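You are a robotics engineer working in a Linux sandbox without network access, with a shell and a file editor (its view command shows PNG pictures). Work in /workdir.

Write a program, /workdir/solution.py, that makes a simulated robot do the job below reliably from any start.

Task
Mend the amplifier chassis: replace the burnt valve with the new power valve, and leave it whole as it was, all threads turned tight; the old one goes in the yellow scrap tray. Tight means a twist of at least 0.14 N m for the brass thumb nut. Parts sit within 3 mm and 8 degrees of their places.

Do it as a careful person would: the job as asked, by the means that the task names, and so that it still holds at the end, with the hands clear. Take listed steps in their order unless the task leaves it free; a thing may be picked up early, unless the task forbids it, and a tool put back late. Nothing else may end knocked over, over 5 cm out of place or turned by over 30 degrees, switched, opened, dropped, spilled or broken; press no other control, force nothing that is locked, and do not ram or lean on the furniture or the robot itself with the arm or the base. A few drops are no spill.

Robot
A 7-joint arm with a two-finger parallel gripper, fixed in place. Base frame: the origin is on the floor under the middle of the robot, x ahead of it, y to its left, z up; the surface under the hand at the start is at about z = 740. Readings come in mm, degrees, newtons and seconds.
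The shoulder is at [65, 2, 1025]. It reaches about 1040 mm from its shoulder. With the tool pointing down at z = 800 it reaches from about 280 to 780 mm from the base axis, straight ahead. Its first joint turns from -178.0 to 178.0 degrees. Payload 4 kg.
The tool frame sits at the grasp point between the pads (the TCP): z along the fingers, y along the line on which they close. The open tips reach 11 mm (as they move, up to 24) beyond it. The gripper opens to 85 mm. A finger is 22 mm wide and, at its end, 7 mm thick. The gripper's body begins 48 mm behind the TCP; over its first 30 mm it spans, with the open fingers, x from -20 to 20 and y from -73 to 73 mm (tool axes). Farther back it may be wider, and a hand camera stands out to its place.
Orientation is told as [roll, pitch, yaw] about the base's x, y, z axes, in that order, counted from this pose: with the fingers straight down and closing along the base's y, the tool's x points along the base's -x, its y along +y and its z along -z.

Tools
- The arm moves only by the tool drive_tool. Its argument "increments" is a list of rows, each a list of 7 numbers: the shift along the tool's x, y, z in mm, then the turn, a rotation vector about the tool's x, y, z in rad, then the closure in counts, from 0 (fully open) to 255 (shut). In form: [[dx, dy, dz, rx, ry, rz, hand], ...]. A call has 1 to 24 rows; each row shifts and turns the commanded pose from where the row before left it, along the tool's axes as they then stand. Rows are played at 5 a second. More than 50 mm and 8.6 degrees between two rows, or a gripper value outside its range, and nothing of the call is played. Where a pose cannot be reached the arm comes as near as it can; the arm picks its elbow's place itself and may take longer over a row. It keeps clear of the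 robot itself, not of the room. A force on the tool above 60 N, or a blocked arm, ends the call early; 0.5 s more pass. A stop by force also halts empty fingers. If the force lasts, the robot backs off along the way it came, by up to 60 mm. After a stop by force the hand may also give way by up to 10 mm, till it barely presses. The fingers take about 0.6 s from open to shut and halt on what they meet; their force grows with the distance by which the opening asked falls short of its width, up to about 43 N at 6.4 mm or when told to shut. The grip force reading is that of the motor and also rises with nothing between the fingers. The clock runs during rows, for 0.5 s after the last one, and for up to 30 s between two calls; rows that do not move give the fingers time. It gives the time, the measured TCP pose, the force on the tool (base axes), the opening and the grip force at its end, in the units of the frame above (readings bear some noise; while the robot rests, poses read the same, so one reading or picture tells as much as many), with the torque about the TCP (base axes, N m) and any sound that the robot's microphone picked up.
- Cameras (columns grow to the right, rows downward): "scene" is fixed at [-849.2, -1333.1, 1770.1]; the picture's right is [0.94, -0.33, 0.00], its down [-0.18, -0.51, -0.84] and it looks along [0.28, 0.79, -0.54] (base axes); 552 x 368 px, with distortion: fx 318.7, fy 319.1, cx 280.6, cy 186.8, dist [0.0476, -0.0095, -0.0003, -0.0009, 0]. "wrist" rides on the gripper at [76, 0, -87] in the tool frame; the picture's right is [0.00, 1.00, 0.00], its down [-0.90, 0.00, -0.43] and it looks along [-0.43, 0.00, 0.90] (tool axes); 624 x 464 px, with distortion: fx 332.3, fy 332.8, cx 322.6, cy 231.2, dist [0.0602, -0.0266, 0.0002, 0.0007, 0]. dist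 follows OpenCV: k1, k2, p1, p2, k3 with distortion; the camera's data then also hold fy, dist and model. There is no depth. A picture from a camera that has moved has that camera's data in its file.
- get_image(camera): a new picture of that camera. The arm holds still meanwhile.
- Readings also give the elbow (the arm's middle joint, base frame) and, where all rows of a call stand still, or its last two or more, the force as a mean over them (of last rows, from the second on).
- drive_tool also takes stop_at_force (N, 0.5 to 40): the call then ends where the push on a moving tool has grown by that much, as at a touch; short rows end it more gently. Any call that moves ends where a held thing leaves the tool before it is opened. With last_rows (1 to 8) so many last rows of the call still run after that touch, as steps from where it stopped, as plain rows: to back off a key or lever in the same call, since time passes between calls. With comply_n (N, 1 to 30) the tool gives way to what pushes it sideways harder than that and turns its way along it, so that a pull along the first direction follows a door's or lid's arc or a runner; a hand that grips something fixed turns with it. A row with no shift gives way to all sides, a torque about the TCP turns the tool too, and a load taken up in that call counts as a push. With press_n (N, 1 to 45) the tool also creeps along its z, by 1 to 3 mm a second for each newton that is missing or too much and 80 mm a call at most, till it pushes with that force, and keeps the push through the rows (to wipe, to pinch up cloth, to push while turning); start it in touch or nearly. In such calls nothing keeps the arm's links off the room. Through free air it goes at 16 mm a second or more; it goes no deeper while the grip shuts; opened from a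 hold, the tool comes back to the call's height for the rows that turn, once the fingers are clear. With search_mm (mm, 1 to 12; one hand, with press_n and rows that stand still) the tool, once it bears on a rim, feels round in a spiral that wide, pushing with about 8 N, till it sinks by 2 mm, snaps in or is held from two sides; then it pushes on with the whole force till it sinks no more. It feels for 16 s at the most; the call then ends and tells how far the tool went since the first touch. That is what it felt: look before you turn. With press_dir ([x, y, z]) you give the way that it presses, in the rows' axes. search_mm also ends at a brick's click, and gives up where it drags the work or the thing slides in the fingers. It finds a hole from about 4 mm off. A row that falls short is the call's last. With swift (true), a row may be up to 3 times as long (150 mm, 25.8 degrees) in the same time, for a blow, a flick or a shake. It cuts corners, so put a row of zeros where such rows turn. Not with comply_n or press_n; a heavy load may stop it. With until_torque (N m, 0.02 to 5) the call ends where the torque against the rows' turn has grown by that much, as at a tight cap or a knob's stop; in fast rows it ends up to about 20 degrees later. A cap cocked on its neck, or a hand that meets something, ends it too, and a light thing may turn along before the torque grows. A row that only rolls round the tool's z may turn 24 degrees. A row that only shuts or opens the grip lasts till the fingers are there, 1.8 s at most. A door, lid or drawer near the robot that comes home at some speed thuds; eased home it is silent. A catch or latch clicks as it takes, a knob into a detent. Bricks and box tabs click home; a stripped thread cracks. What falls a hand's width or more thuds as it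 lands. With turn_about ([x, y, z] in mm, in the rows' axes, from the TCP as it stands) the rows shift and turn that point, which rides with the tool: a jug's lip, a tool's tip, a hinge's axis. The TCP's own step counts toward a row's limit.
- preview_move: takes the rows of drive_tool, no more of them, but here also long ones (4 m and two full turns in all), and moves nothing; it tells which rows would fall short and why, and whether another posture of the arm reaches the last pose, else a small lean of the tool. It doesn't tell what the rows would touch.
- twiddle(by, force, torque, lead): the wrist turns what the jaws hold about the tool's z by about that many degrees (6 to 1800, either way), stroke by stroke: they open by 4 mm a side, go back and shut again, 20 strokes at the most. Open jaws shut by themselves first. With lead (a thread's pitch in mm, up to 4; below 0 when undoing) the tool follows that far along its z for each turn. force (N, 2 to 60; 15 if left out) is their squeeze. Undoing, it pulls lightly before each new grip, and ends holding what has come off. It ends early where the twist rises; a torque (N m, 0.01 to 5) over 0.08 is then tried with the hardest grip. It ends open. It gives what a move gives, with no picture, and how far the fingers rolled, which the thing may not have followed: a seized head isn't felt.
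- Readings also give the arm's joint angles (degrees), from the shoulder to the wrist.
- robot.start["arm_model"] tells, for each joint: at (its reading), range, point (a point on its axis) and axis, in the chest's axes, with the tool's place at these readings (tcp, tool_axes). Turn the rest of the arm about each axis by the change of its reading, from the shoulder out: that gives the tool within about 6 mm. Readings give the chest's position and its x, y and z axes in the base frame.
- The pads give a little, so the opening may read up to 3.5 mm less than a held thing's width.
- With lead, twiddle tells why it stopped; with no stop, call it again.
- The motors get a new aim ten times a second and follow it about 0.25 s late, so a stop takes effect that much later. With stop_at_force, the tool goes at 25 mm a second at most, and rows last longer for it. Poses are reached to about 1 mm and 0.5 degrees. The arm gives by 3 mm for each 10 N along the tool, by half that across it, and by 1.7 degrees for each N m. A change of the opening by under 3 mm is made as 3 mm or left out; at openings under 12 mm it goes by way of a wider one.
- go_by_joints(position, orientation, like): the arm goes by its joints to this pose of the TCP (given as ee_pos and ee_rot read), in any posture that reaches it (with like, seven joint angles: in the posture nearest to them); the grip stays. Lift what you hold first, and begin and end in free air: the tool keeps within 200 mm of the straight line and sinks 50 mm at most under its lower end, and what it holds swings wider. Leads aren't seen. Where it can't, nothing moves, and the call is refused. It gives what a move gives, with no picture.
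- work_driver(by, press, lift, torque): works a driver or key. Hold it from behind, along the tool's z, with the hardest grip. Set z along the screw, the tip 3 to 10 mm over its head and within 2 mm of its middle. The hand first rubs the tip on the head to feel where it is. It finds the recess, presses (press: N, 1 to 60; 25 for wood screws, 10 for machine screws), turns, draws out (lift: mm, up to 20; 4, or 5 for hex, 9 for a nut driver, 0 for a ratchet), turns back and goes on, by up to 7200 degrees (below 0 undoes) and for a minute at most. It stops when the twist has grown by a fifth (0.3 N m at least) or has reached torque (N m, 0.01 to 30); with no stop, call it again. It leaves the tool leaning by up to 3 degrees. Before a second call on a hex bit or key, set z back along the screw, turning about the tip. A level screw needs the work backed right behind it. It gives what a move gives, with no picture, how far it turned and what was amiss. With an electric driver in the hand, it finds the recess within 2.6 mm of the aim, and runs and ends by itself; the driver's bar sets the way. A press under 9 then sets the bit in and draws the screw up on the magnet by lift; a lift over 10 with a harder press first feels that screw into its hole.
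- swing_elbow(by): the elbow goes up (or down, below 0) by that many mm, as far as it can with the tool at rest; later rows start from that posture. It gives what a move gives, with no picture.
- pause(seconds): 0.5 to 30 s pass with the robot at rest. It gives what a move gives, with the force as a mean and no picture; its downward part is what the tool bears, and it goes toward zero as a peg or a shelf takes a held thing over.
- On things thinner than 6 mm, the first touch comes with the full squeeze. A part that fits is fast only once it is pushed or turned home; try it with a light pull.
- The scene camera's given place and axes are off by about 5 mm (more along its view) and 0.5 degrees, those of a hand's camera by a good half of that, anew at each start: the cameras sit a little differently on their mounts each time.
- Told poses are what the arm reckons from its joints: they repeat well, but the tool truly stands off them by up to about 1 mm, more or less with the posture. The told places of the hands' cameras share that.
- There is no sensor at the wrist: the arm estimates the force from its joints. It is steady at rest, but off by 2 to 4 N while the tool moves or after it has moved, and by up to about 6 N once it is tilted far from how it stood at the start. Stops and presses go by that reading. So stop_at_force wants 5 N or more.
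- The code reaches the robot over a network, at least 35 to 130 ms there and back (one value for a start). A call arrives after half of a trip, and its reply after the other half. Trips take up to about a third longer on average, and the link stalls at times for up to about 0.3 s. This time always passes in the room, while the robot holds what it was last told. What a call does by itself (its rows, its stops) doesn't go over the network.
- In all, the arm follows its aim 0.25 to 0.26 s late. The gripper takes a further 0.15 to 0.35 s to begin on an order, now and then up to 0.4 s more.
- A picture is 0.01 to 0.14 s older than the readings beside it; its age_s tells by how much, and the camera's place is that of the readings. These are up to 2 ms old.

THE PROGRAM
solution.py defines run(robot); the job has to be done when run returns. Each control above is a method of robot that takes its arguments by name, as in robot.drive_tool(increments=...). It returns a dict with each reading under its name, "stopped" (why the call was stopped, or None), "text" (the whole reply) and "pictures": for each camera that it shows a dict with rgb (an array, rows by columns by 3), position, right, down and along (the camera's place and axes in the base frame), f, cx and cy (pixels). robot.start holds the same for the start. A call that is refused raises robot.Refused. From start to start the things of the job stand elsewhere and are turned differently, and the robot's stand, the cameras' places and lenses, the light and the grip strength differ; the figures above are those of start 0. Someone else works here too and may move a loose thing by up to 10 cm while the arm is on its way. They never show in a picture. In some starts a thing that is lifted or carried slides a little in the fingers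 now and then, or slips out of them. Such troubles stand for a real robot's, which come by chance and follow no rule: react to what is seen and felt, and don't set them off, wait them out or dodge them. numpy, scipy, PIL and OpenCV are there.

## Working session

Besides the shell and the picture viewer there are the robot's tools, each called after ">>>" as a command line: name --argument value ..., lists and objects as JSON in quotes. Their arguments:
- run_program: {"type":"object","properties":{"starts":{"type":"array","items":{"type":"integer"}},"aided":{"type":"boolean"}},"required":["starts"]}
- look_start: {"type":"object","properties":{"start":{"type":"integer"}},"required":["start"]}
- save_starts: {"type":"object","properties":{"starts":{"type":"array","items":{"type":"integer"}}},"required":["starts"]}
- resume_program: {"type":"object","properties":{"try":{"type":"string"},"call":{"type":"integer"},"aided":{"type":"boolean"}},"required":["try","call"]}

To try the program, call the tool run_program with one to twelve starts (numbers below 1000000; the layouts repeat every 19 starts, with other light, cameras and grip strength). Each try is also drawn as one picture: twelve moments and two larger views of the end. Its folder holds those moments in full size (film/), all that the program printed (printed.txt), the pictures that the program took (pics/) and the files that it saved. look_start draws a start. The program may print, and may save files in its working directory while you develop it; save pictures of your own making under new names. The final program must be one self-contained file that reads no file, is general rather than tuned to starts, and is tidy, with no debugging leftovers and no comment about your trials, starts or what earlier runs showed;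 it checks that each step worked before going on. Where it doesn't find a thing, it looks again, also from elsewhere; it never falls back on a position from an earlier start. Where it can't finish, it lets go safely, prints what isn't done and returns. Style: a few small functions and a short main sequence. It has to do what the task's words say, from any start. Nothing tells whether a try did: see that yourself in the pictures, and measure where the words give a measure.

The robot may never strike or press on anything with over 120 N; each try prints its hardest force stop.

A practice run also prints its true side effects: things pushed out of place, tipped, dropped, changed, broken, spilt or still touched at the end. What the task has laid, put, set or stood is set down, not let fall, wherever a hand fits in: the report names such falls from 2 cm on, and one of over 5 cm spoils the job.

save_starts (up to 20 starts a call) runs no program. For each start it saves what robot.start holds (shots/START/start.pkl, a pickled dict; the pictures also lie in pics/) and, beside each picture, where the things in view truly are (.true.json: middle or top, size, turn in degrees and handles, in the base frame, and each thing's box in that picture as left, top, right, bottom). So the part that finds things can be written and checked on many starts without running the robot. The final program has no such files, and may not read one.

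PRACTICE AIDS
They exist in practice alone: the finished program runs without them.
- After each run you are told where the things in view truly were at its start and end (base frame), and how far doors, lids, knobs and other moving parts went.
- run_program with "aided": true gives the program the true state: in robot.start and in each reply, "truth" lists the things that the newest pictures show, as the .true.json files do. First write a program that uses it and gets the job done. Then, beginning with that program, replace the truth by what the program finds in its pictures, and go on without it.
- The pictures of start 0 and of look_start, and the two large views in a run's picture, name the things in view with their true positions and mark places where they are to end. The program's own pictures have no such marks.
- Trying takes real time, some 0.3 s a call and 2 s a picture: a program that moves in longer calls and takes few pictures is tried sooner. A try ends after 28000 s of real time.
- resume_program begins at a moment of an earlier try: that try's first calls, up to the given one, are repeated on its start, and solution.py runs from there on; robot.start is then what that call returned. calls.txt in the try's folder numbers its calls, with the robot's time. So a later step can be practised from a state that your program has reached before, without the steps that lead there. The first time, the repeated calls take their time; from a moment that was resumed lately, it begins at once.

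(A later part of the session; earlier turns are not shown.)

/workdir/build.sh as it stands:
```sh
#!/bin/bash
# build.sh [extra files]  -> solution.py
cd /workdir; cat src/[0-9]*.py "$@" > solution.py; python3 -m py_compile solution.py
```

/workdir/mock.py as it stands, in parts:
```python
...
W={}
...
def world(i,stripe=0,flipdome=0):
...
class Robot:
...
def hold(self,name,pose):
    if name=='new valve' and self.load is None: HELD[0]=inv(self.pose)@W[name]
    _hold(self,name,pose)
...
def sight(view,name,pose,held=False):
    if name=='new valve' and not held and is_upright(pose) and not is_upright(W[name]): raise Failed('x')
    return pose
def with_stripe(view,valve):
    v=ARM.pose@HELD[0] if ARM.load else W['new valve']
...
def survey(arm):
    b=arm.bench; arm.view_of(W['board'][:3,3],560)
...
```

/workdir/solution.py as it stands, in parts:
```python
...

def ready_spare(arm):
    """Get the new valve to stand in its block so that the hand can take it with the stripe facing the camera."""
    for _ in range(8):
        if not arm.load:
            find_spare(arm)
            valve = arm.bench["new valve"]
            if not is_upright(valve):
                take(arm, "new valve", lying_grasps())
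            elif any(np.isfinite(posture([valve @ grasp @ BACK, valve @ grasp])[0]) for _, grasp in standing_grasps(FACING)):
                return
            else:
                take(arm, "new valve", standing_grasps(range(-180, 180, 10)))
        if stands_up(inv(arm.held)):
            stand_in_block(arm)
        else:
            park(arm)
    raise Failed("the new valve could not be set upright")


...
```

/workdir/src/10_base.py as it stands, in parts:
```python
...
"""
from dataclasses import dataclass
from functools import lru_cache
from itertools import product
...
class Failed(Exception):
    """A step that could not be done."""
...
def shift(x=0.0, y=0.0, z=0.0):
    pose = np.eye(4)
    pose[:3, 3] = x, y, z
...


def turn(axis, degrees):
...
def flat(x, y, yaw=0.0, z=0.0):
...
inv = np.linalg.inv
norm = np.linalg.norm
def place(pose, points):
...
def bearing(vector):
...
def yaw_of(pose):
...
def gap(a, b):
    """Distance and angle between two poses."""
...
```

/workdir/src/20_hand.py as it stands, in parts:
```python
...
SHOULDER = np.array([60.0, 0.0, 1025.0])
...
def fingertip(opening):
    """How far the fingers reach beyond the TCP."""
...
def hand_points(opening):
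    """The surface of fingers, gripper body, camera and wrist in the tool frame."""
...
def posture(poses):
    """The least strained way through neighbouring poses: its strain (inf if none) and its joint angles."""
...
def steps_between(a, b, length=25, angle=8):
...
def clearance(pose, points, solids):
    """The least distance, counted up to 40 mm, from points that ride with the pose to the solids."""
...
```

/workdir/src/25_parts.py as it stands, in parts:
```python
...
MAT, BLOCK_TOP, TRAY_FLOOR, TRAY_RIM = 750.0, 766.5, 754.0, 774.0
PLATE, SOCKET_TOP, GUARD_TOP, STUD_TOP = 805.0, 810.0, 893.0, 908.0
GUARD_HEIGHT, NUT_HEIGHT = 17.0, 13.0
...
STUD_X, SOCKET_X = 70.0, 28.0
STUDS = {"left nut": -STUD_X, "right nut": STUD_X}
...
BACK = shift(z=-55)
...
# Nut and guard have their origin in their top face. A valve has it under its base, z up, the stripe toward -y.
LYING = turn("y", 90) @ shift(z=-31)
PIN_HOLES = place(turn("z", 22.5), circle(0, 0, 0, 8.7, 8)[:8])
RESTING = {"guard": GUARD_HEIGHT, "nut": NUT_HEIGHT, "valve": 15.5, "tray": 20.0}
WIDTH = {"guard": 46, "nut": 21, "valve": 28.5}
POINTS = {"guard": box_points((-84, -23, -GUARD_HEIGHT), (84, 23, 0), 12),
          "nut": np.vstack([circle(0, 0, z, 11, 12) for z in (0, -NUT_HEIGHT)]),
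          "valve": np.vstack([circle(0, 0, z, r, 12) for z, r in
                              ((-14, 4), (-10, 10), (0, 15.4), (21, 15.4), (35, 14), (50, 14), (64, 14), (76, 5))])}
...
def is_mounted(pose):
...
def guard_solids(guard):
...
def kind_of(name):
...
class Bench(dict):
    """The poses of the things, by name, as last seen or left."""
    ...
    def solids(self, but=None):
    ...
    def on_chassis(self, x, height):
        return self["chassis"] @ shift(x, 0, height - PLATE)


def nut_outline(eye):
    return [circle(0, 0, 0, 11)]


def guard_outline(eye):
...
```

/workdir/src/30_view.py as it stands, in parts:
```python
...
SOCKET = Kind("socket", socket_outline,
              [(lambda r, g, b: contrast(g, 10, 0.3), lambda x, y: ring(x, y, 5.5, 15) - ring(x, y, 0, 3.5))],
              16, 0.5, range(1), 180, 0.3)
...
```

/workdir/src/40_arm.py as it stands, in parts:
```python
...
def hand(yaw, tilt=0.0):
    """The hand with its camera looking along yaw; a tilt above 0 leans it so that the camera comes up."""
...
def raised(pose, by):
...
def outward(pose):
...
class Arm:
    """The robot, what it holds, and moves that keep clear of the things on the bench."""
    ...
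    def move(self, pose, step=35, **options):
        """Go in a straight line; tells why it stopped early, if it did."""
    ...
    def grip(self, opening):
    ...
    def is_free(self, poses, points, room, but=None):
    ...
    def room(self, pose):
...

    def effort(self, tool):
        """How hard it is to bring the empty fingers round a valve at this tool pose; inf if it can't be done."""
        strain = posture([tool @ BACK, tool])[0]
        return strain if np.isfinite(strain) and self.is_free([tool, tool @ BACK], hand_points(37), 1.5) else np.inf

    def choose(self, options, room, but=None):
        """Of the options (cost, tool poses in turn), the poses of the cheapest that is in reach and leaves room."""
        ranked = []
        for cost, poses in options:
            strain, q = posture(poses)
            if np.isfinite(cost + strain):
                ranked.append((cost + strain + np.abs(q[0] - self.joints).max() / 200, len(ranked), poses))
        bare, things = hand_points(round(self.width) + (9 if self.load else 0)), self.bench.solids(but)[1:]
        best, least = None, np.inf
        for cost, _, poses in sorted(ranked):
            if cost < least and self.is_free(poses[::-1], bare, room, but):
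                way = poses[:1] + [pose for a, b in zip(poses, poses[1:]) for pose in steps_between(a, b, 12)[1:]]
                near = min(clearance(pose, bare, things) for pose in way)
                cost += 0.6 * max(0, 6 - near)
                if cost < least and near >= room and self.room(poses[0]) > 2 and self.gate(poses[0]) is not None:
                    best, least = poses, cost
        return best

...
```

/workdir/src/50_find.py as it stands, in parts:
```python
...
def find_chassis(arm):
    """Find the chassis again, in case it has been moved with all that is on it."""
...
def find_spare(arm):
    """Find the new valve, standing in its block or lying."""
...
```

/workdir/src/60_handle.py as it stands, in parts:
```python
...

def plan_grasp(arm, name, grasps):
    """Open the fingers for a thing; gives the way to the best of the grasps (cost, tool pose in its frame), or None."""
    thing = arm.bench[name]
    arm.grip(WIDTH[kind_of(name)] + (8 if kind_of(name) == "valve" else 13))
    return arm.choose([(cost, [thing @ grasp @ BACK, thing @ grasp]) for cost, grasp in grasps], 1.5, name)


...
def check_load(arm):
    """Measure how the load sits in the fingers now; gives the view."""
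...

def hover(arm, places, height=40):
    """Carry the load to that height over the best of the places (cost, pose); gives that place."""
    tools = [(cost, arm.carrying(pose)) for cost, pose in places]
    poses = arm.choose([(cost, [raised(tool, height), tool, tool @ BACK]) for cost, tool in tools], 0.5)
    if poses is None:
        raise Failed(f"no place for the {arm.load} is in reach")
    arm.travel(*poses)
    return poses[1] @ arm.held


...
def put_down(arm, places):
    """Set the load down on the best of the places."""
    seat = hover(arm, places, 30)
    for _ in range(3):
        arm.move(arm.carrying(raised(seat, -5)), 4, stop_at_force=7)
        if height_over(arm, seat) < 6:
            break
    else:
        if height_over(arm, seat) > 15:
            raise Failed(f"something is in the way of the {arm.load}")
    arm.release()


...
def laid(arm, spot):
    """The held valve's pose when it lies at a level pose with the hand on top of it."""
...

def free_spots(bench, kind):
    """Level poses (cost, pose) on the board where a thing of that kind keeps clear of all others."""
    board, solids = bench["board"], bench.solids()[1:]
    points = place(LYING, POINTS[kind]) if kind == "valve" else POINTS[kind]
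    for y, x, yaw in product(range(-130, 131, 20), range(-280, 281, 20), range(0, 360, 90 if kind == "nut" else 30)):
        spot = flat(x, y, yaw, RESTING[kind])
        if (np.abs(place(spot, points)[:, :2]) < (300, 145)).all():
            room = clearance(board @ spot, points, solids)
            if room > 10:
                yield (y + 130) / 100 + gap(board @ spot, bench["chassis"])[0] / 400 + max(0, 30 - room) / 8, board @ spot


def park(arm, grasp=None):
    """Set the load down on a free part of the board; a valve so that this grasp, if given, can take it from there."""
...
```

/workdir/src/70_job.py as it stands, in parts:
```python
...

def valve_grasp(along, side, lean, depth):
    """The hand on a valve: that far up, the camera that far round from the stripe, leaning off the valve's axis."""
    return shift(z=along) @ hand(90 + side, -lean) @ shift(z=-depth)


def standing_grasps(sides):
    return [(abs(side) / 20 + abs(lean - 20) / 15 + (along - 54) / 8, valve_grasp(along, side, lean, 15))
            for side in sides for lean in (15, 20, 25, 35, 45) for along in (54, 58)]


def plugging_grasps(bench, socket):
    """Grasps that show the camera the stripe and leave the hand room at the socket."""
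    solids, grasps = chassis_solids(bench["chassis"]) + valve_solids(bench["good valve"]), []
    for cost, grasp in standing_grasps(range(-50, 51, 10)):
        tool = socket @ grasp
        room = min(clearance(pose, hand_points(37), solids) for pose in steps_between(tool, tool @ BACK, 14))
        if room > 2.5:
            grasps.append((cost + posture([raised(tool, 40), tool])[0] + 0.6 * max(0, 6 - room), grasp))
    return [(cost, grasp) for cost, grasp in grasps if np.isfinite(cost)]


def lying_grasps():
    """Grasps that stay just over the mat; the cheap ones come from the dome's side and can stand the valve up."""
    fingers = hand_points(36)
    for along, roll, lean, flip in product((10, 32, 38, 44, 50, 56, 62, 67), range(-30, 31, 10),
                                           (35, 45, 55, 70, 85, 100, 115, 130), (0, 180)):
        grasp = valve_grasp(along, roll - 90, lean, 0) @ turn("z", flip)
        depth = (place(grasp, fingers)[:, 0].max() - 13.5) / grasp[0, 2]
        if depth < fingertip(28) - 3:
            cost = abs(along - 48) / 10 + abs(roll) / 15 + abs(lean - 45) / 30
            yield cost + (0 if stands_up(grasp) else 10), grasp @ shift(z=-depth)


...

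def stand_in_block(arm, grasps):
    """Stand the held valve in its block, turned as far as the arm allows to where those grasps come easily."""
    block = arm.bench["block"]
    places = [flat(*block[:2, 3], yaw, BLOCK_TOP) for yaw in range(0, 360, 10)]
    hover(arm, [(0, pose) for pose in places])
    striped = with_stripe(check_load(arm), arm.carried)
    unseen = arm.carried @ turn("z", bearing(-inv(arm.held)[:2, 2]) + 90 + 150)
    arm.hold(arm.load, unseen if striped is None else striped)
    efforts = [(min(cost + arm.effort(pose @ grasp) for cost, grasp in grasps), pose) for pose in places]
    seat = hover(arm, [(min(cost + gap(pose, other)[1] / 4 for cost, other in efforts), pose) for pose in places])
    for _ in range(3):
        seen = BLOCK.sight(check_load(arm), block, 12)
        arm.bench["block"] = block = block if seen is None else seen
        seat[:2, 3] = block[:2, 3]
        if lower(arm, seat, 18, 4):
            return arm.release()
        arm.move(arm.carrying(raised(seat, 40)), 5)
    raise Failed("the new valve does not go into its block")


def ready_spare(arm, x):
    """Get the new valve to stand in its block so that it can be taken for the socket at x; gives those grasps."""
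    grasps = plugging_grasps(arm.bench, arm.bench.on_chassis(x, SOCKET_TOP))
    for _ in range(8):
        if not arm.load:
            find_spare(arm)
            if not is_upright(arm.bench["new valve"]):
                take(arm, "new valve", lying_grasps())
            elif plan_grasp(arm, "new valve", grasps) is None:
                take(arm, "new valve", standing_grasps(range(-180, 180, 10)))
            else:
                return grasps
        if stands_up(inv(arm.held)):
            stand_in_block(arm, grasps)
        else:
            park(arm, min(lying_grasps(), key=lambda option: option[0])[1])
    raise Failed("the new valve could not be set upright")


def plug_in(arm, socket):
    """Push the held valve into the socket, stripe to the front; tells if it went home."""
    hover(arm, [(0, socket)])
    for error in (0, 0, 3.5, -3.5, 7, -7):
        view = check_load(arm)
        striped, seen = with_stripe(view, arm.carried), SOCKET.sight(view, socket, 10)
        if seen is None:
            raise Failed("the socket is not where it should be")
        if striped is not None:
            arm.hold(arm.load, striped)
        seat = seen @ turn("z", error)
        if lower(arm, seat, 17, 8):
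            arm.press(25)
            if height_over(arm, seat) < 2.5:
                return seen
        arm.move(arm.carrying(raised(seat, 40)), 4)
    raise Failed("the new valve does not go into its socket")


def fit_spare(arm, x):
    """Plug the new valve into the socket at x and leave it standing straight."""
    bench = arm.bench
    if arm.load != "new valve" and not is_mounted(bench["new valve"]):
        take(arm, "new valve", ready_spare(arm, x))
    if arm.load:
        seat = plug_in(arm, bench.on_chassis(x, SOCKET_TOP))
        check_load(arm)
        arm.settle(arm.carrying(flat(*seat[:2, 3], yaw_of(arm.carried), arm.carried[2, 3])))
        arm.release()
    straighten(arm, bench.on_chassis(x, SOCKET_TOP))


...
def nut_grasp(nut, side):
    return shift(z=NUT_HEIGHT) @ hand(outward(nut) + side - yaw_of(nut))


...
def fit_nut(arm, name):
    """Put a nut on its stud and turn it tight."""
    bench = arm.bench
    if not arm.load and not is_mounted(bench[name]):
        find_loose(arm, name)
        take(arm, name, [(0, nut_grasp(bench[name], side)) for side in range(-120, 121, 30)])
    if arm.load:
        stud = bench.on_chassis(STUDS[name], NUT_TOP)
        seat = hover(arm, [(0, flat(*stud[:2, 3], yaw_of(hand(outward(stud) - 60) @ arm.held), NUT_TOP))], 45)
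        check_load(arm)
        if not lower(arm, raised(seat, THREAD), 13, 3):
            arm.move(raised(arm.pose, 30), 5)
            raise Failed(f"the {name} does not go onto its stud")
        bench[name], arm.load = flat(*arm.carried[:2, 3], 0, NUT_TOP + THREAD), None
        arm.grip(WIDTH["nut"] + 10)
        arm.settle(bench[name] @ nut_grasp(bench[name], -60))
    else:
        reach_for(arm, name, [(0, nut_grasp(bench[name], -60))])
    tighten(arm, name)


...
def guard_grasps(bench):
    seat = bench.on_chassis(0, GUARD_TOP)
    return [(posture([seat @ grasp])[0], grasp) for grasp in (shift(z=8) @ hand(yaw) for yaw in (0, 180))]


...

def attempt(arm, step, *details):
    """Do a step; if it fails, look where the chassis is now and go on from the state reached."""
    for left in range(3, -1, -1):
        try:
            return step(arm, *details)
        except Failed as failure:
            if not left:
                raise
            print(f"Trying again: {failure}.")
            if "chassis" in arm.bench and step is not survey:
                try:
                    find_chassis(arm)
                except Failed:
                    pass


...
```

```bash
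cd /workdir && python3 - <<'EOF'
p='src/25_parts.py'; s=open(p).read()
s=s.replace('LYING = turn("y", 90) @ shift(z=-31)','LYING = turn("y", 92) @ shift(z=-31)').replace('"valve": 15.5, "tray"','"valve": 15.1, "tray"')
s=s.replace('''        return self["chassis"] @ shift(x, 0, height - PLATE)
''','''        return self["chassis"] @ shift(x, 0, height - PLATE)

    def socket(self):
        """The socket beside the good valve."""
        good = place(inv(self["chassis"]), self["good valve"][:3, 3])
        return self.on_chassis(-SOCKET_X * np.sign(good[0]), SOCKET_TOP)
''')
open(p,'w').write(s)

p='src/60_handle.py'; s=open(p).read()
s=s.replace('< (300, 145)).all()','< (295, 140)).all()')
open(p,'w').write(s)

p='src/70_job.py'; s=open(p).read()
s=s.replace('''(10, 32, 38, 44, 50, 56, 62, 67), range(-30, 31, 10),''','''(10, 32, 38, 44, 50, 56, 62), (-25, -20, -10, 0, 10, 20, 25),''')
s=s.replace('''        depth = (place(grasp, fingers)[:, 0].max() - 13.5) / grasp[0, 2]
        if depth < fingertip(28) - 3:''','''        depth = (place(LYING @ grasp, fingers)[:, 2].min() + RESTING["valve"] - 1.2) / (LYING @ grasp)[2, 2]
        if depth < fingertip(28) - 2.5:''')
s=s.replace('''def ready_spare(arm, x):
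    """Get the new valve to stand in its block so that it can be taken for the socket at x; gives those grasps."""
    grasps = plugging_grasps(arm.bench, arm.bench.on_chassis(x, SOCKET_TOP))''','''def ready_spare(arm):
    """Get the new valve to stand in its block so that it can be taken for the socket; gives the grasps for that."""
    grasps = plugging_grasps(arm.bench)''')
s=s.replace('def plugging_grasps(bench, socket):','def plugging_grasps(bench):').replace('        tool = socket @ grasp\n','        tool = bench.socket() @ grasp\n')
s=s.replace('''def fit_spare(arm, x):
    """Plug the new valve into the socket at x and leave it standing straight."""''','''def fit_spare(arm):
    """Plug the new valve into the free socket and leave it standing straight."""''')
s=s.replace('ready_spare(arm, x))','ready_spare(arm))').replace('bench.on_chassis(x, SOCKET_TOP)','bench.socket()')
i=s.index('def attempt')
s=s[:i]+'''def attempt(arm, step):
    """Do a step; if it fails, look where the chassis is now and go on from the state reached."""
    for left in range(3, -1, -1):
        try:
            return step(arm)
        except (Failed, arm.robot.Refused) as failure:
            print(f"Trouble: {failure}.")
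            if not left:
                raise
        if step is not survey:
            with suppress(Failed):
                find_chassis(arm)


def hands_clear(arm):
    """Set down what is held and go up."""
    if arm.load:
        park(arm)
    gate = arm.gate(arm.pose)
    arm.move(raised(arm.pose if gate is None else gate, 40))


def run(robot):
    arm = Arm(robot, Bench())
    steps = [("find the things", survey),
             ("stand the new valve ready", ready_spare),
             *[(f"take off the {name}", partial(remove_nut, name=name)) for name in STUDS],
             ("take off the guard", remove_guard),
             ("find the burnt valve", tell_valves_apart),
             ("put the burnt valve in the tray", scrap_burnt_valve),
             ("plug in the new valve", fit_spare),
             ("put the guard back", fit_guard),
             *[(f"tighten the {name}", partial(fit_nut, name=name)) for name in STUDS]]
    try:
        while steps:
            attempt(arm, steps[0][1])
            del steps[0]
        print("The amplifier is mended.")
    except (Failed, robot.Refused):
        print("Not done: " + "; ".join(task for task, _ in steps) + ".")
    with suppress(Failed, robot.Refused):
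        hands_clear(arm)
'''
open(p,'w').write(s)
p='src/10_base.py'; s=open(p).read()
s=s.replace('from dataclasses import dataclass\nfrom functools import lru_cache','from contextlib import suppress\nfrom dataclasses import dataclass\nfrom functools import lru_cache, partial')
open(p,'w').write(s)
EOF
(python3 mock.py 13 13,90 13,180 13,270 > m1.txt 2>&1 &) ; python3 mock.py 16,90 16,180 16,270 7 > m2.txt 2>&1; sleep 20; cat m1.txt m2.txt | cut -c1-380; ./build.sh devtail.py
```

```text
   JUMP [ 101.74  -46.89   87.38  101.68   77.26  103.1  -120.87] [ 18.66  37.02  69.69  99.21  -3.9   48.51 -61.85]
Trouble: the new valve is out of reach.
Trouble: the new valve is out of reach.
Trouble: the new valve is out of reach.
Trouble: the new valve is out of reach.
Not done: stand the new valve ready; take off the left nut; take off the right nut; take off the guard; find the burnt valve; put the burnt valve in the tray; plug in the new valve; put the guard back; tighten the left nut; tighten the right nut.
13 sim 66 calls 22 cpu 6 
   JUMP [ 101.74  -46.89   87.38  101.68   77.26  103.1  -120.87] [ 18.66  37.02  69.69  99.21  -3.9   48.51 -61.85]
Trouble: the new valve is out of reach.
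Trouble: the new valve is out of reach.
Trouble: the new valve is out of reach.
Trouble: the new valve is out of reach.
Not done: stand the new valve ready; take off the left nut; take off the right nut; take off the guard; find the burnt valve; put the burnt valve in the tray; plug in the new valve; put the guard back; tighten the left nut; tighten the right nut.
13,90 sim 66 calls 22 cpu 6 
   JUMP [ 101.74  -46.89   87.38  101.68   77.26  103.1  -120.87] [ 18.66  37.02  69.69  99.21  -3.9   48.51 -61.85]
Trouble: the new valve is out of reach.
Trouble: the new valve is out of reach.
Trouble: the new valve is out of reach.
Trouble: the new valve is out of reach.
Not done: stand the new valve ready; take off the left nut; take off the right nut; take off the guard; find the burnt valve; put the burnt valve in the tray; plug in the new valve; put the guard back; tighten the left nut; tighten the right nut.
13,180 sim 66 calls 22 cpu 7 
   JUMP [ 101.74  -46.89   87.38  101.68   77.26  103.1  -120.87] [ 18.66  37.02  69.69  99.21  -3.9   48.51 -61.85]
Trouble: the new valve is out of reach.
Trouble: the new valve is out of reach.
Trouble: the new valve is out of reach.
Trouble: the new valve is out of reach.
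Not done: stand the new valve ready; take off the left nut; take off the right nut; take off the guard; find the burnt valve; put the burnt valve in the tray; plug in the new valve; put the guard back; tighten the left nut; tighten the right nut.
13,270 sim 66 calls 22 cpu 9 
Trouble: no place for the new valve is in reach.
Trouble: no place for the new valve is in reach.
Trouble: no place for the new valve is in reach.
Trouble: no place for the new valve is in reach.
Not done: stand the new valve ready; take off the left nut; take off the right nut; take off the guard; find the burnt valve; put the burnt valve in the tray; plug in the new valve; put the guard back; tighten the left nut; tighten the right nut.
16,90 sim 64 calls 24 cpu 28 take new lean100 tilt21 | put new(51,-110)t8
Trouble: no place for the new valve is in reach.
Trouble: no place for the new valve is in reach.
Trouble: no place for the new valve is in reach.
Trouble: no place for the new valve is in reach.
Not done: stand the new valve ready; take off the left nut; take off the right nut; take off the guard; find the burnt valve; put the burnt valve in the tray; plug in the new valve; put the guard back; tighten the left nut; tighten the right nut.
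16,180 sim 64 calls 24 cpu 24 take new lean100 tilt21 | put new(51,-110)t8
Trouble: no place for the new valve is in reach.
Trouble: no place for the new valve is in reach.
Trouble: no place for the new valve is in reach.
Trouble: no place for the new valve is in reach.
Not done: stand the new valve ready; take off the left nut; take off the right nut; take off the guard; find the burnt valve; put the burnt valve in the tray; plug in the new valve; put the guard back; tighten the left nut; tighten the right nut.
16,270 sim 64 calls 24 cpu 24 take new lean100 tilt21 | put new(51,-110)t8
Trouble: the guard is out of reach.
Trouble: the guard is out of reach.
Trouble: the guard is out of reach.
Trouble: the guard is out of reach.
Not done: put the guard back; tighten the left nut; tighten the right nut.
7 sim 308 calls 124 cpu 11 put left(-0,-110)t0 | put right(60,-110)t0 | put guard(120,30)t0 | take burnt lean45 tilt45 | put burnt(252,-70)t37 | take new lean20 tilt20 | put new(-43,-9)t20
```

```bash
cd /workdir && python3 - <<'EOF'
p='src/40_arm.py'; s=open(p).read()
s=s.replace('''        strain = posture([tool @ BACK, tool])[0]
        return strain if np.isfinite(strain) and self.is_free([tool, tool @ BACK], hand_points(37), 1.5) else np.inf
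''','''        strain, things = posture([tool @ BACK, tool])[0], self.bench.solids()[1:]
        if np.isfinite(strain) and all(clearance(pose, hand_points(37), things) > 4 for pose in (tool, tool @ BACK)):
            return strain
        return np.inf
''')
s=s.replace('self.is_free(poses[::-1], bare, room, but):','self.is_free(poses[::-1], bare, 0.1, but):')
s=s.replace('''if cost < least and near >= room and self.room(poses[0]) > 2 and self.gate(poses[0]) is not None:''','''if cost < least and min(near, self.room(poses[0])) >= room and self.gate(poses[0]) is not None:''')
open(p,'w').write(s)
p='src/60_handle.py'; s=open(p).read()
s=s.replace('def hover(arm, places, height=40):','def hover(arm, places, height=40, room=0.5):').replace('for cost, tool in tools], 0.5)','for cost, tool in tools], room)')
s=s.replace('seat = hover(arm, places, 30)','seat = hover(arm, places, 30, 4.5)')
open(p,'w').write(s)
EOF
(python3 mock.py 13 13,90 13,180 13,270 > m1.txt 2>&1 &) ; python3 mock.py 16,90 16,180 16,270 7 > m2.txt 2>&1; sleep 20; cat m1.txt m2.txt | grep -v "^Not done" | uniq | cut -c1-380; ./build.sh devtail.py
```

```text
   JUMP [ 101.74  -46.89   87.38  101.68   77.26  103.1  -120.87] [ 18.66  37.02  69.69  99.21  -3.9   48.51 -61.85]
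Trouble: the new valve is out of reach.
13 sim 66 calls 22 cpu 6 
   JUMP [ 101.74  -46.89   87.38  101.68   77.26  103.1  -120.87] [ 18.66  37.02  69.69  99.21  -3.9   48.51 -61.85]
Trouble: the new valve is out of reach.
13,90 sim 66 calls 22 cpu 6 
   JUMP [ 101.74  -46.89   87.38  101.68   77.26  103.1  -120.87] [ 18.66  37.02  69.69  99.21  -3.9   48.51 -61.85]
Trouble: the new valve is out of reach.
13,180 sim 66 calls 22 cpu 6 
   JUMP [ 101.74  -46.89   87.38  101.68   77.26  103.1  -120.87] [ 18.66  37.02  69.69  99.21  -3.9   48.51 -61.85]
Trouble: the new valve is out of reach.
13,270 sim 66 calls 22 cpu 6 
The amplifier is mended.
16,90 sim 674 calls 244 cpu 24 take new lean100 tilt21 | put new(87,-95)t8 | take new lean55 tilt37 | put new(205,60)t55 | take new lean20 tilt20 | put new(205,60)t20 | put left(-0,-110)t0 | put right(60,-110)t0 | put guard(100,30)t0 | take burnt lean45 tilt45 | put burnt(252,-80)t37 | take new lean20 tilt20 | put new(-68,-20)t20 | put guard(-90,-38)t0
Trouble: the new valve could not be set upright.
The amplifier is mended.
16,180 sim 1511 calls 599 cpu 81 take new lean100 tilt21 | put new(87,-95)t8 | take new lean55 tilt37 | put new(205,60)t55 | take new lean25 tilt25 | put new(205,60)t25 | take new lean25 tilt25 | put guard(-90,-38)t0
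The amplifier is mended.
16,270 sim 598 calls 217 cpu 20 take new lean100 tilt21 | put new(87,-95)t8 | take new lean55 tilt37 | put new(205,60)t55 | put left(-0,-110)t0 | put right(60,-110)t0 | put guard(100,30)t0 | take burnt lean45 tilt45 | put burnt(252,-80)t37 | take new lean20 tilt20 | put new(-68,-20)t20 | put guard(-90,-38)t0
Trouble: no place for the guard is in reach.
7 sim 218 calls 65 cpu 14 put left(-0,-110)t0 | put right(60,-110)t0
```

```bash
cd /workdir && cat > t21.py <<'EOF'
from mock import *
import mock
world(13); r=Robot(13); arm=Arm(r,Bench()); mock.OUT=[]
survey(arm); find_spare(arm); arm.grip(36.5)
thing=arm.bench['new valve']; print(inv(W['board'])@thing)
for cost,g in lying_grasps():
    poses=[thing@g@BACK,thing@g]; s,q=posture(poses)
    if np.isfinite(s):
        bare=hand_points(round(arm.width)); sol=arm.bench.solids('new valve')
        print(round(cost,1),round(s,1),g[:3,3].round(),g[:3,2].round(2),'all %.1f'%min(clearance(p,bare,sol) for p in poses),'things %.1f'%min(clearance(p,bare,sol[1:]) for p in steps_between(*poses,12)),'room %.1f'%arm.room(poses[0]),arm.gate(poses[0]) is not None)
EOF
python3 t21.py | head -40
```

```text
   JUMP [ 101.74  -46.89   87.38  101.68   77.26  103.1  -120.87] [ 18.66  37.02  69.69  99.21  -3.9   48.51 -61.85]
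[[  0.02  -0.74  -0.67 258.79]
 [ -0.03  -0.67   0.74  78.3 ]
 [ -1.     0.    -0.03  16.58]
 [  0.     0.     0.     1.  ]]
16.8 0.4 [-18.   9.  12.] [ 0.9  -0.42 -0.09] all -5.1 things -5.1 room 31.1 True
16.8 0.4 [-18.   9.  12.] [ 0.9  -0.42 -0.09] all -5.1 things -5.1 room 31.1 True
17.3 0.0 [-18.   8.   6.] [ 0.89 -0.42  0.17] all -4.3 things -4.3 room 31.2 True
17.3 0.0 [-18.   8.   6.] [ 0.89 -0.42  0.17] all -4.3 things -4.3 room 31.2 True
17.0 2.2 [-17.   6.   7.] [ 0.93 -0.34  0.17] all -4.4 things -4.4 room 29.3 True
17.0 2.2 [-17.   6.   7.] [ 0.93 -0.34  0.17] all -4.4 things -4.4 room 29.3 True
17.5 2.2 [-18.   7.   1.] [ 0.85 -0.31  0.42] all -4.5 things -4.5 room 29.2 True
17.5 2.2 [-18.   7.   1.] [ 0.85 -0.31  0.42] all -4.5 things -4.5 room 29.2 True
14.6 1.0 [-19.   9.  34.] [ 0.9  -0.42 -0.09] all -4.8 things -4.8 room 31.4 True
14.6 1.0 [-19.   9.  34.] [ 0.9  -0.42 -0.09] all -4.8 things -4.8 room 31.4 True
15.1 0.0 [-19.   9.  28.] [ 0.89 -0.42  0.17] all -4.8 things -4.8 room 30.9 True
15.1 0.0 [-19.   9.  28.] [ 0.89 -0.42  0.17] all -4.8 things -4.8 room 30.9 True
14.0 1.2 [-19.   9.  40.] [ 0.9  -0.42 -0.09] all -4.3 things -4.3 room 31.4 True
14.0 1.2 [-19.   9.  40.] [ 0.9  -0.42 -0.09] all -4.3 things -4.3 room 31.4 True
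```

```bash
cd /workdir && python3 - <<'EOF'
p='src/70_job.py'; s=open(p).read()
s=s.replace('(35, 45, 55, 70, 85, 100, 115, 130), (0, 180)','(35, 45, 55, 72, 92, 104, 118, 130), (0, 180)')
s=s.replace('''        if depth < fingertip(28) - 2.5:
            cost = abs(along - 48) / 10 + abs(roll) / 15 + abs(lean - 45) / 30''','''        if depth < fingertip(28) - 1.5:
            cost = abs(along - 48) / 10 + abs(roll) / 15 + abs(lean - 45) / 30 + max(0, depth - 18) / 2''')
open(p,'w').write(s)
EOF
sed -i 's/765\.5/765.1/g' mock.py
python3 t21.py | sort -k1 -n | awk 'NR%2==0' | head -20
cat > t22.py <<'EOF'
from mock import *
import mock
world(16,180); r=Robot(16); arm=Arm(r,Bench()); mock.OUT=[]
survey(arm)
gr=plugging_grasps(arm.bench); blk=arm.bench['block']
print([(round(c,1),round(bearing(-g[:2,0]))-90, round(np.degrees(np.arccos(-g[2,2])))) for c,g in gr])
arm.bench.pop('new valve')
o=outward(blk); print('outward',o)
for rel in range(-180,180,10):
    pose=flat(*blk[:2,3],o+rel-90,BLOCK_TOP)
    print(rel,'%.1f'%min(c+arm.effort(pose@g) for c,g in gr),' any lean:',['%.1f'%arm.effort(pose@valve_grasp(54,0,l,15)) for l in (15,20,25,35,45)])
EOF
python3 t22.py
```

```text
 [  0.     0.     0.     1.  ]]
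 [ -1.     0.    -0.03  16.18]
14.7 0.4 [-19.   9.  49.] [ 0.91 -0.42  0.03] all -0.1 things -0.1 room 31.7 True
14.8 0.3 [-18.   9.  43.] [ 0.91 -0.42  0.03] all -4.5 things -4.5 room 31.7 True
15.3 0.2 [-18.   8.  37.] [ 0.91 -0.42  0.03] all -5.4 things -5.4 room 31.6 True
15.4 0.5 [-19.   9.  55.] [ 0.91 -0.42  0.03] all 1.2 things 2.5 room 31.8 True
15.7 0.2 [-18.   8.  31.] [ 0.91 -0.42  0.03] all -5.4 things -5.4 room 31.5 True
15.9 2.5 [-18.   7.  27.] [ 0.91 -0.33  0.24] all -4.7 things -4.7 room 28.3 True
16.1 0.6 [-19.   9.  61.] [ 0.91 -0.42  0.03] all 1.2 things 6.9 room 31.9 True
16.8 0.0 [-20.   9.  33.] [ 0.88 -0.41  0.24] all -5.7 things -5.7 room 30.3 True
17.2 0.0 [-19.   9.  27.] [ 0.88 -0.41  0.24] all -5.3 things -5.3 room 30.2 True
17.5 0.0 [-17.   8.   9.] [ 0.91 -0.42  0.03] all -5.4 things -5.4 room 31.3 True
17.6 1.7 [-17.   6.   5.] [ 0.91 -0.33  0.24] all -4.5 things -4.5 room 29.2 True
19.0 0.0 [-19.   9.   5.] [ 0.88 -0.41  0.24] all -4.4 things -4.4 room 31.2 True
[(np.float64(3.5), -50, 15), (np.float64(4.1), -50, 15), (np.float64(3.9), -50, 20), (np.float64(3.5), -50, 20), (np.float64(5.2), -50, 25), (np.float64(5.2), -50, 25), (np.float64(5.6), -40, 15), (np.float64(4.2), -40, 15), (np.float64(4.6), -40, 20), (np.float64(3.6), -30, 15), (np.float64(3.9), -30, 20), (np.float64(3.3), -20, 15), (np.float64(3.2), -20, 15), (np.float64(3.1), -20, 20), (np.float64(2.5), -20, 20), (np.float64(3.3), -20, 25), (np.float64(3.0), -20, 25), (np.float64(4.5), -20, 35), (np.float64(2.2), -10, 20), (np.float64(2.7), -10, 20), (np.float64(2.3), -10, 25), (np.float64(2.8), -10, 25), (np.float64(2.9), -10, 35), (np.float64(3.2), -10, 35), (np.float64(4.8), -10, 45), (np.float64(4.2), -10, 45), (np.float64(2.2), 0, 35), (np.float64(2.7), 0, 35), (np.float64(2.7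), 0, 45), (np.float64(3.2), 0, 45), (np.float64(4.2), 10, 45)]
outward -64.72825764687423
-180 inf  any lean: ['inf', 'inf', 'inf', 'inf', 'inf']
-170 inf  any lean: ['inf', 'inf', 'inf', 'inf', 'inf']
-160 inf  any lean: ['inf', 'inf', 'inf', 'inf', 'inf']
-150 inf  any lean: ['inf', 'inf', 'inf', 'inf', 'inf']
-140 inf  any lean: ['inf', 'inf', 'inf', 'inf', 'inf']
-130 inf  any lean: ['inf', 'inf', 'inf', 'inf', 'inf']
-120 inf  any lean: ['inf', 'inf', 'inf', 'inf', 'inf']
-110 inf  any lean: ['inf', 'inf', 'inf', 'inf', 'inf']
-100 inf  any lean: ['inf', 'inf', 'inf', 'inf', 'inf']
-90 inf  any lean: ['inf', 'inf', 'inf', 'inf', 'inf']
-80 4.5  any lean: ['inf', 'inf', 'inf', 'inf', 'inf']
-70 3.0  any lean: ['inf', 'inf', 'inf', '0.8', '0.3']
-60 2.2  any lean: ['inf', '0.5', '0.0', '0.0', '0.0']
-50 2.2  any lean: ['0.4', '0.0', '0.0', '0.0', '0.0']
-40 2.2  any lean: ['0.0', '0.0', '0.0', '0.0', '0.0']
-30 2.2  any lean: ['0.0', '0.0', '0.0', '0.0', '0.0']
-20 2.2  any lean: ['0.5', '0.2', '0.0', '0.0', '0.0']
-10 2.3  any lean: ['1.6', '1.1', '0.7', '0.1', '0.6']
0 2.7  any lean: ['3.1', '2.2', '1.6', '0.8', '1.2']
10 2.3  any lean: ['1.6', '1.1', '0.7', '0.1', '0.6']
20 2.2  any lean: ['0.5', '0.2', '0.0', '0.0', '0.0']
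30 2.2  any lean: ['0.0', '0.0', '0.0', '0.0', '0.0']
40 2.2  any lean: ['0.0', '0.0', '0.0', '0.0', '0.0']
50 2.2  any lean: ['0.4', '0.0', '0.0', '0.0', '0.0']
60 2.2  any lean: ['inf', '0.5', '0.0', '0.0', '0.0']
70 2.3  any lean: ['inf', 'inf', 'inf', '0.8', '0.3']
80 3.0  any lean: ['inf', 'inf', 'inf', 'inf', 'inf']
90 3.5  any lean: ['inf', 'inf', 'inf', 'inf', 'inf']
100 3.5  any lean: ['inf', 'inf', 'inf', 'inf', 'inf']
110 4.0  any lean: ['inf', 'inf', 'inf', 'inf', 'inf']
120 inf  any lean: ['inf', 'inf', 'inf', 'inf', 'inf']
130 inf  any lean: ['inf', 'inf', 'inf', 'inf', 'inf']
140 inf  any lean: ['inf', 'inf', 'inf', 'inf', 'inf']
150 inf  any lean: ['inf', 'inf', 'inf', 'inf', 'inf']
160 inf  any lean: ['inf', 'inf', 'inf', 'inf', 'inf']
170 inf  any lean: ['inf', 'inf', 'inf', 'inf', 'inf']
```

```bash
cd /workdir && python3 - <<'EOF'
p='src/70_job.py'; s=open(p).read()
s=s.replace('''    striped = with_stripe(check_load(arm), arm.carried)
    unseen = arm.carried @ turn("z", bearing(-inv(arm.held)[:2, 2]) + 90 + 150)
    arm.hold(arm.load, unseen if striped is None else striped)
''','''    check_stripe(arm)
''')
s=s.replace('''def stand_in_block(arm, grasps):''','''def check_stripe(arm):
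    """Measure how the upright valve sits in the fingers, with its stripe if that is in sight; gives the view."""
    view = check_load(arm)
    striped = with_stripe(view, arm.carried)
    if striped is not None:
        arm.hold(arm.load, striped)
    return view


def stand_in_block(arm, grasps):''')
s=s.replace('''        view = check_load(arm)
        striped, seen = with_stripe(view, arm.carried), SOCKET.sight(view, socket, 10)
        if seen is None:
            raise Failed("the socket is not where it should be")
        if striped is not None:
            arm.hold(arm.load, striped)
''','''        seen = SOCKET.sight(check_stripe(arm), socket, 10)
        if seen is None:
            raise Failed("the socket is not where it should be")
''')
open(p,'w').write(s)
EOF
cat > t23.py <<'EOF'
from mock import *
import mock
world(7); r=Robot(7); arm=Arm(r,Bench()); mock.OUT=[]
survey(arm); ready_spare(arm)
B=inv(W['board'])
for n in ('',):
    sp=sorted(free_spots(arm.bench,'guard'),key=lambda o:o[0]); print(len(sp))
    for c,s in sp[:60]:
        t=s@shift(z=8)@hand(0)
        print(round(c,1),(B@s)[:2,3].round(),round(yaw_of(B@s)),'%.1f'%posture([t])[0],'%.1f'%min(clearance(p,hand_points(55),arm.bench.solids()[1:]) for p in (t,t@BACK)))
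EOF
python3 t23.py | head -50;  python3 mock.py 16,180 13,180 | grep -v "^Not done" | uniq | cut -c1-380
```

```text
42
2.6 [  40. -110.] 180 0.0 9.6
2.6 [  40. -110.] 0 0.0 9.6
2.7 [  60. -110.] 0 0.0 16.0
2.7 [  60. -110.] 180 0.0 16.0
2.9 [100. -30.] 60 1.6 -6.1
2.9 [100. -30.] -120 0.0 -6.1
3.1 [ 60. -70.] -150 0.0 -4.9
3.1 [ 60. -70.] 30 0.4 -4.9
3.2 [100. -50.] 60 1.4 -2.7
3.2 [100. -50.] -120 0.0 -2.7
3.3 [120. -50.] 90 0.0 -0.5
3.3 [120. -50.] -90 0.0 -0.5
3.5 [ 80. -50.] 60 1.4 -6.1
3.5 [ 80. -50.] -120 0.0 -6.1
3.5 [120. -30.] 90 0.0 -2.0
3.5 [120. -30.] -90 0.0 -2.0
3.6 [100. -50.] 90 0.0 6.9
3.6 [100. -50.] -90 0.0 6.9
3.7 [120. -10.] 90 0.0 -4.7
3.7 [120. -10.] -90 0.0 -4.7
3.8 [100. -30.] 90 0.0 -0.9
3.8 [100. -30.] -90 0.0 -0.9
3.9 [120.  10.] 90 0.0 -4.1
3.9 [120.  10.] -90 0.0 -4.1
3.9 [100. -10.] 90 0.0 -7.5
3.9 [100. -10.] -90 0.0 -7.5
4.1 [120.  30.] 90 0.0 2.2
4.1 [120.  30.] -90 0.0 2.2
4.2 [-260.  -10.] 90 1.2 -23.3
4.2 [-260.  -10.] -90 0.0 -23.3
4.2 [100.  10.] 90 0.0 -6.2
4.2 [100.  10.] -90 0.0 -6.2
4.3 [120.  50.] -90 0.0 1.8
4.3 [120.  50.] 90 0.0 1.8
4.5 [100.  30.] 90 0.0 -6.1
4.5 [100.  30.] -90 0.0 -6.1
4.6 [100.  50.] 90 0.0 -6.1
4.6 [100.  50.] -90 0.0 -6.1
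4.7 [-200.  110.] 180 0.0 -1.0
4.7 [-200.  110.] 0 0.0 -1.0
4.8 [-260.   50.] 90 1.6 -7.3
4.8 [-260.   50.] -90 0.0 -7.3
The amplifier is mended.
16,180 sim 777 calls 292 cpu 30 take new lean92 tilt25 | put new(87,-95)t0 | take new lean55 tilt37 | put new(205,60)t55 | take new lean25 tilt25 | put new(205,60)t25 | take new lean25 tilt25 | put guard(-90,-38)t0
   JUMP [ 101.74  -46.89   87.38  101.68   77.26  103.1  -120.87] [ 18.66  37.02  69.69  99.21  -3.9   48.51 -61.85]
The amplifier is mended.
13,180 sim 643 calls 224 cpu 19 take new lean92 tilt25 | put new(80,-59)t0 | take new lean45 tilt47 | put new(205,60)t45 | put left(20,-110)t0 | put right(80,-110)t0 | put guard(80,10)t0 | take burnt lean45 tilt45 | put burnt(252,-70)t37 | take new lean20 tilt20 | put new(-116,-47)t20 | put guard(-143,-42)t0
```

```bash
cd /workdir && python3 - <<'EOF'
p='src/60_handle.py'; s=open(p).read()
i=s.index('def free_spots')
s=s[:i]+'''def free_spots(arm, kind):
    """Level poses (cost, pose) on the board where a thing of that kind lies free and can be taken again."""
    bench = arm.bench
    points, solids = place(LYING, POINTS[kind]) if kind == "valve" else POINTS[kind], bench.solids()[1:]
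    grasp = LYING @ valve_grasp(50, -90, 45, 15) if kind == "valve" else shift(z=GRIP_HEIGHT[kind]) @ hand(0)
    for y, x, yaw in product(range(-110, 111, 20), range(-280, 281, 20), range(0, 360, 45 if kind == "nut" else 15)):
        spot = flat(x, y, yaw, RESTING[kind])
        if (np.abs(place(spot, points)[:, :2]) < (295, 140)).all():
            spot = bench["board"] @ spot
            room = clearance(spot, points, solids)
            if room > 10:
                cost = y / 100 + gap(spot, bench["chassis"])[0] / 400 + max(0, 30 - room) / 8
                yield cost + arm.effort(spot @ grasp, kind), spot


def park(arm):
    """Set the load down on a free part of the board; a nut so that it leaves the best place to the guard."""
    kind = kind_of(arm.load)
    spots = [(cost, laid(arm, spot) if kind == "valve" else spot) for cost, spot in free_spots(arm, kind)]
    if kind == "nut" and is_mounted(arm.bench["guard"]):
        for _, kept in sorted(free_spots(arm, "guard"), key=lambda option: option[0])[:1]:
            spots = [(cost + 40 - clearance(spot, POINTS[kind], guard_solids(kept)), spot) for cost, spot in spots]
    put_down(arm, spots)
'''
s=s.replace('''def plan_grasp(''','''def valve_grasp(along, side, lean, depth):
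    """The hand on a valve: that far up, the camera that far round from the stripe, leaning off the valve's axis."""
    return shift(z=along) @ hand(90 + side, -lean) @ shift(z=-depth)


def plan_grasp(''')
s=s.replace('''arm.grip(WIDTH[kind_of(name)] + (8 if kind_of(name) == "valve" else 13))''','arm.grip(OPENING[kind_of(name)])')
open(p,'w').write(s)
p='src/70_job.py'; s=open(p).read()
i=s.index('def valve_grasp'); j=s.index('def standing_grasps')
s=s[:i]+s[j:]
s=s.replace('park(arm, min(lying_grasps(), key=lambda option: option[0])[1])','park(arm)')
s=s.replace('arm.effort(pose @ grasp)','arm.effort(pose @ grasp, "valve")')
s=s.replace('hand_points(37)','hand_points(OPENING["valve"])').replace('hand_points(36)','hand_points(OPENING["valve"])')
s=s.replace('shift(z=8) @ hand(yaw)','shift(z=GRIP_HEIGHT["guard"]) @ hand(yaw)').replace('return shift(z=NUT_HEIGHT) @ hand(','return shift(z=GRIP_HEIGHT["nut"]) @ hand(')
open(p,'w').write(s)
p='src/25_parts.py'; s=open(p).read()
s=s.replace('''WIDTH = {"guard": 46, "nut": 21, "valve": 28.5}
''','''WIDTH = {"guard": 46, "nut": 21, "valve": 28.5}
OPENING = {"guard": 59, "nut": 34, "valve": 36}
GRIP_HEIGHT = {"guard": 8, "nut": 13}
''')
open(p,'w').write(s)
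p='src/40_arm.py'; s=open(p).read()
s=s.replace('''    def effort(self, tool):
        """How hard it is to bring the empty fingers round a valve at this tool pose; inf if it can't be done."""
        strain, things = posture([tool @ BACK, tool])[0], self.bench.solids()[1:]
        if np.isfinite(strain) and all(clearance(pose, hand_points(37), things) > 4 for pose in (tool, tool @ BACK)):
            return strain
        return np.inf
''','''    def effort(self, tool, kind):
        """How hard it is to bring the fingers, open for a kind of thing, to this pose; inf if it can't be done."""
        way, fingers, things = [tool @ BACK, tool], hand_points(OPENING[kind]), self.bench.solids()[1:]
        strain = posture(way)[0]
        return strain if np.isfinite(strain) and all(clearance(pose, fingers, things) > 4 for pose in way) else np.inf
''')
open(p,'w').write(s)
EOF
(python3 mock.py 0 1 2 3 4 5 6 7 8 9 > m1.txt 2>&1 &) ; python3 mock.py 10 11 12 13 14 15 16 17 18 > m2.txt 2>&1; sleep 30; cat m1.txt m2.txt | grep -v "^Not done\|mended" | uniq | cut -c1-330
```

```text
0 sim 585 calls 190 cpu 39 put left(20,70)t0 | put right(-280,70)t0 | put guard(100,10)t0 | take burnt lean45 tilt45 | put burnt(252,-80)t37 | take new lean20 tilt20 | put new(-107,-58)t20 | put guard(-130,-42)t0
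Trouble: the right nut is out of reach.
   SHORT [438.   552.51 998.45]
1 sim 520 calls 197 cpu 46 take new lean55 tilt38 | put new(205,60)t55 | put left(-140,-110)t0 | put right(120,70)t0 | put guard(-220,-30)t0 | take burnt lean45 tilt45 | put burnt(245,-94)t27 | take new lean15 tilt15 | put new(14,-59)t15 | put guard(-13,-51)t0
   JUMP [ 14.25 -49.48  87.81 115.96  24.32  52.35  42.11] [-79.43  24.87  46.51 112.23 -49.2   77.03 132.74]
2 sim 568 calls 186 cpu 36 put left(100,-90)t0 | put right(-280,-50)t0 | put guard(60,90)t0 | take burnt lean45 tilt45 | put burnt(252,-80)t37 | take new lean20 tilt20 | put new(-82,-47)t20 | put guard(-108,-35)t0
3 sim 653 calls 224 cpu 59 take new lean104 tilt16 | put new(-110,-118)t12 | take new lean45 tilt47 | put new(205,60)t45 | put left(100,-110)t0 | put right(-60,-110)t0 | put guard(-240,-50)t0 | take burnt lean45 tilt45 | put burnt(251,-63)t37 | take new lean15 tilt15 | put new(1,-14)t15 | put guard(-27,-13)t0
4 sim 573 calls 192 cpu 42 put left(-180,-110)t0 | put right(100,-110)t0 | put guard(-40,-110)t0 | take burnt lean45 tilt45 | put burnt(192,-80)t37 | take new lean20 tilt20 | put new(-15,31)t20 | put guard(-43,30)t0
5 sim 611 calls 219 cpu 57 take new lean92 tilt10 | put new(-170,-118)t0 | take new lean45 tilt47 | put new(205,60)t45 | put left(60,-110)t0 | put right(100,-70)t0 | put guard(-240,-50)t0 | take burnt lean45 tilt45 | put burnt(252,-82)t37 | take new lean15 tilt15 | put new(17,-5)t15 | put guard(-4,-23)t0
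6 sim 603 calls 219 cpu 56 take new lean92 tilt10 | put new(-225,-63)t0 | take new lean45 tilt47 | put new(205,60)t45 | put left(140,-110)t0 | put right(200,-110)t0 | put guard(-240,-50)t0 | take burnt lean45 tilt45 | put burnt(186,-27)t37 | take new lean20 tilt20 | put new(-6,-67)t20 | put guard(-34,-69)t0
7 sim 572 calls 196 cpu 35 put left(-20,-110)t0 | put right(-220,-110)t0 | put guard(100,-50)t0 | take burnt lean45 tilt45 | put burnt(252,-70)t37 | take new lean35 tilt35 | put new(-43,-9)t35 | put guard(-69,-20)t0
8 sim 607 calls 221 cpu 49 take new lean92 tilt20 | put new(30,-102)t0 | take new lean45 tilt47 | put new(205,60)t45 | put left(-260,-110)t0 | put right(100,-30)t0 | put guard(60,-110)t0 | take burnt lean45 tilt45 | put burnt(252,-80)t37 | take new lean20 tilt20 | put new(-39,-15)t20 | put guard(-63,-29)t0
9 sim 631 calls 222 cpu 52 take new lean104 tilt12 | put new(-213,85)t12 | take new lean45 tilt47 | put new(205,60)t45 | put left(100,-110)t0 | put right(-260,-110)t0 | put guard(-160,90)t0 | take burnt lean45 tilt45 | put burnt(252,-80)t37 | take new lean15 tilt15 | put new(-34,-61)t15 | put guard(-62,-68)t0
/workdir/mock.py:53: RuntimeWarning: invalid value encountered in arccos
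  p=place(inv(W['board']),self.carried[:3,3]); OUT.append(f'put {n.split()[0]}({p[0]:.0f},{p[1]:.0f})t{np.degrees(np.arccos(-self.pose[2,2])):.0f}')
10 sim 574 calls 190 cpu 38 put left(-280,-90)t0 | put right(-260,-30)t0 | put guard(100,-50)tnan | take burnt lean45 tilt45 | put burnt(253,-79)t37 | take new lean35 tilt35 | put new(-27,9)t35 | put guard(-44,-13)t0
11 sim 619 calls 223 cpu 55 take new lean72 tilt22 | put new(-31,-110)t20 | take new lean45 tilt47 | put new(205,60)t45 | put left(-200,-110)t0 | put right(-260,-110)t0 | put guard(20,-110)t0 | take burnt lean45 tilt45 | put burnt(252,-80)t37 | take new lean20 tilt20 | put new(-39,15)t20 | put guard(-65,6)t0
12 sim 612 calls 217 cpu 53 take new lean92 tilt0 | put new(-130,-102)t0 | take new lean45 tilt47 | put new(205,60)t45 | put left(60,-110)t0 | put right(100,-70)t0 | put guard(-200,-110)t0 | take burnt lean45 tilt45 | put burnt(252,-80)t37 | take new lean20 tilt20 | put new(-46,-11)t20 | put guard(-73,-7)t0
   JUMP [ 101.74  -46.89   87.38  101.68   77.26  103.1  -120.87] [ 18.66  37.02  69.69  99.21  -3.9   48.51 -61.85]
13 sim 674 calls 231 cpu 50 take new lean92 tilt25 | put new(80,-59)t0 | take new lean45 tilt47 | put new(205,60)t45 | put left(-280,-110)t0 | put right(120,-110)t0 | put guard(60,-50)t0 | take burnt lean45 tilt45 | put burnt(252,-80)t37 | take new lean20 tilt20 | put new(-116,-47)t20 | put guard(-143,-42)t0
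14 sim 652 calls 227 cpu 59 take new lean104 tilt16 | put new(-127,-95)t12 | take new lean45 tilt47 | put new(205,60)t45 | put left(-20,-110)t0 | put right(120,-110)t0 | put guard(-200,-70)t0 | take burnt lean45 tilt45 | put burnt(253,-75)t37 | take new lean20 tilt20 | put new(11,-17)t20 | put guard(-16,-12)t0
15 sim 661 calls 223 cpu 61 take new lean92 tilt10 | put new(70,-102)t0 | take new lean45 tilt47 | put new(205,60)t45 | put left(40,-30)t0 | put right(-280,-110)t0 | put guard(40,-110)t0 | take burnt lean45 tilt45 | put burnt(192,-70)t37 | take new lean35 tilt35 | put new(-87,-2)t35 | put guard(-107,-22)t0
16 sim 631 calls 221 cpu 54 take new lean92 tilt25 | put new(110,-102)t0 | take new lean45 tilt47 | put new(205,60)t45 | put left(-20,-110)t0 | put right(-280,-110)t0 | put guard(100,-50)t0 | take burnt lean45 tilt45 | put burnt(252,-80)t37 | take new lean35 tilt35 | put new(-68,-20)t35 | put guard(-90,-38)t0
17 sim 635 calls 221 cpu 58 take new lean72 tilt22 | put new(-210,-102)t20 | take new lean45 tilt47 | put new(205,60)t45 | put left(40,-110)t0 | put right(-240,-110)t0 | put guard(-100,-110)t0 | take burnt lean45 tilt45 | put burnt(252,-80)t37 | take new lean20 tilt20 | put new(-68,15)t20 | put guard(-96,16)t0
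18 sim 589 calls 210 cpu 41 take new lean45 tilt47 | put new(205,60)t45 | put left(-180,-110)tnan | put right(-240,-110)t0 | put guard(40,-110)t0 | take burnt lean45 tilt45 | put burnt(252,-80)t37 | take new lean35 tilt35 | put new(-13,11)t35 | put guard(-40,4)t0
```

```bash
cd /workdir && python3 - <<'EOF'
p='src/60_handle.py'; s=open(p).read()
s=s.replace('range(0, 360, 45 if kind == "nut" else 15)','range(0, 360, 30)')
s=s.replace('''                cost = y / 100 + gap(spot, bench["chassis"])[0] / 400 + max(0, 30 - room) / 8
''','''                cost = y / 100 + max(0, norm(spot[:2, 3] - SHOULDER[:2]) - 550) / 50 + max(0, 30 - room) / 8
''')
s=s.replace('(cost + 40 - clearance(spot, POINTS[kind], guard_solids(kept)), spot)','(cost - min(20, clearance(spot, POINTS[kind], guard_solids(kept))), spot)')
open(p,'w').write(s)
p='src/70_job.py'; s=open(p).read()
s=s.replace('for side in range(-120, 121, 30)])','for side in range(-180, 180, 15)])')
open(p,'w').write(s)
EOF
python3 mock.py 1 7 | cut -c1-330; ./build.sh devtail.py
```

```text
The amplifier is mended.
1 sim 602 calls 208 cpu 44 take new lean55 tilt38 | put new(205,60)t55 | put left(-200,-110)t0 | put right(-280,-110)t0 | put guard(-220,10)t0 | take burnt lean45 tilt45 | put burnt(245,-94)t27 | take new lean15 tilt15 | put new(14,-59)t15 | put guard(-13,-51)t0
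The amplifier is mended.
7 sim 577 calls 196 cpu 31 put left(-280,-110)t0 | put right(-220,-110)t0 | put guard(40,-110)t0 | take burnt lean45 tilt45 | put burnt(252,-70)t37 | take new lean35 tilt35 | put new(-43,-9)t35 | put guard(-69,-20)t0
```

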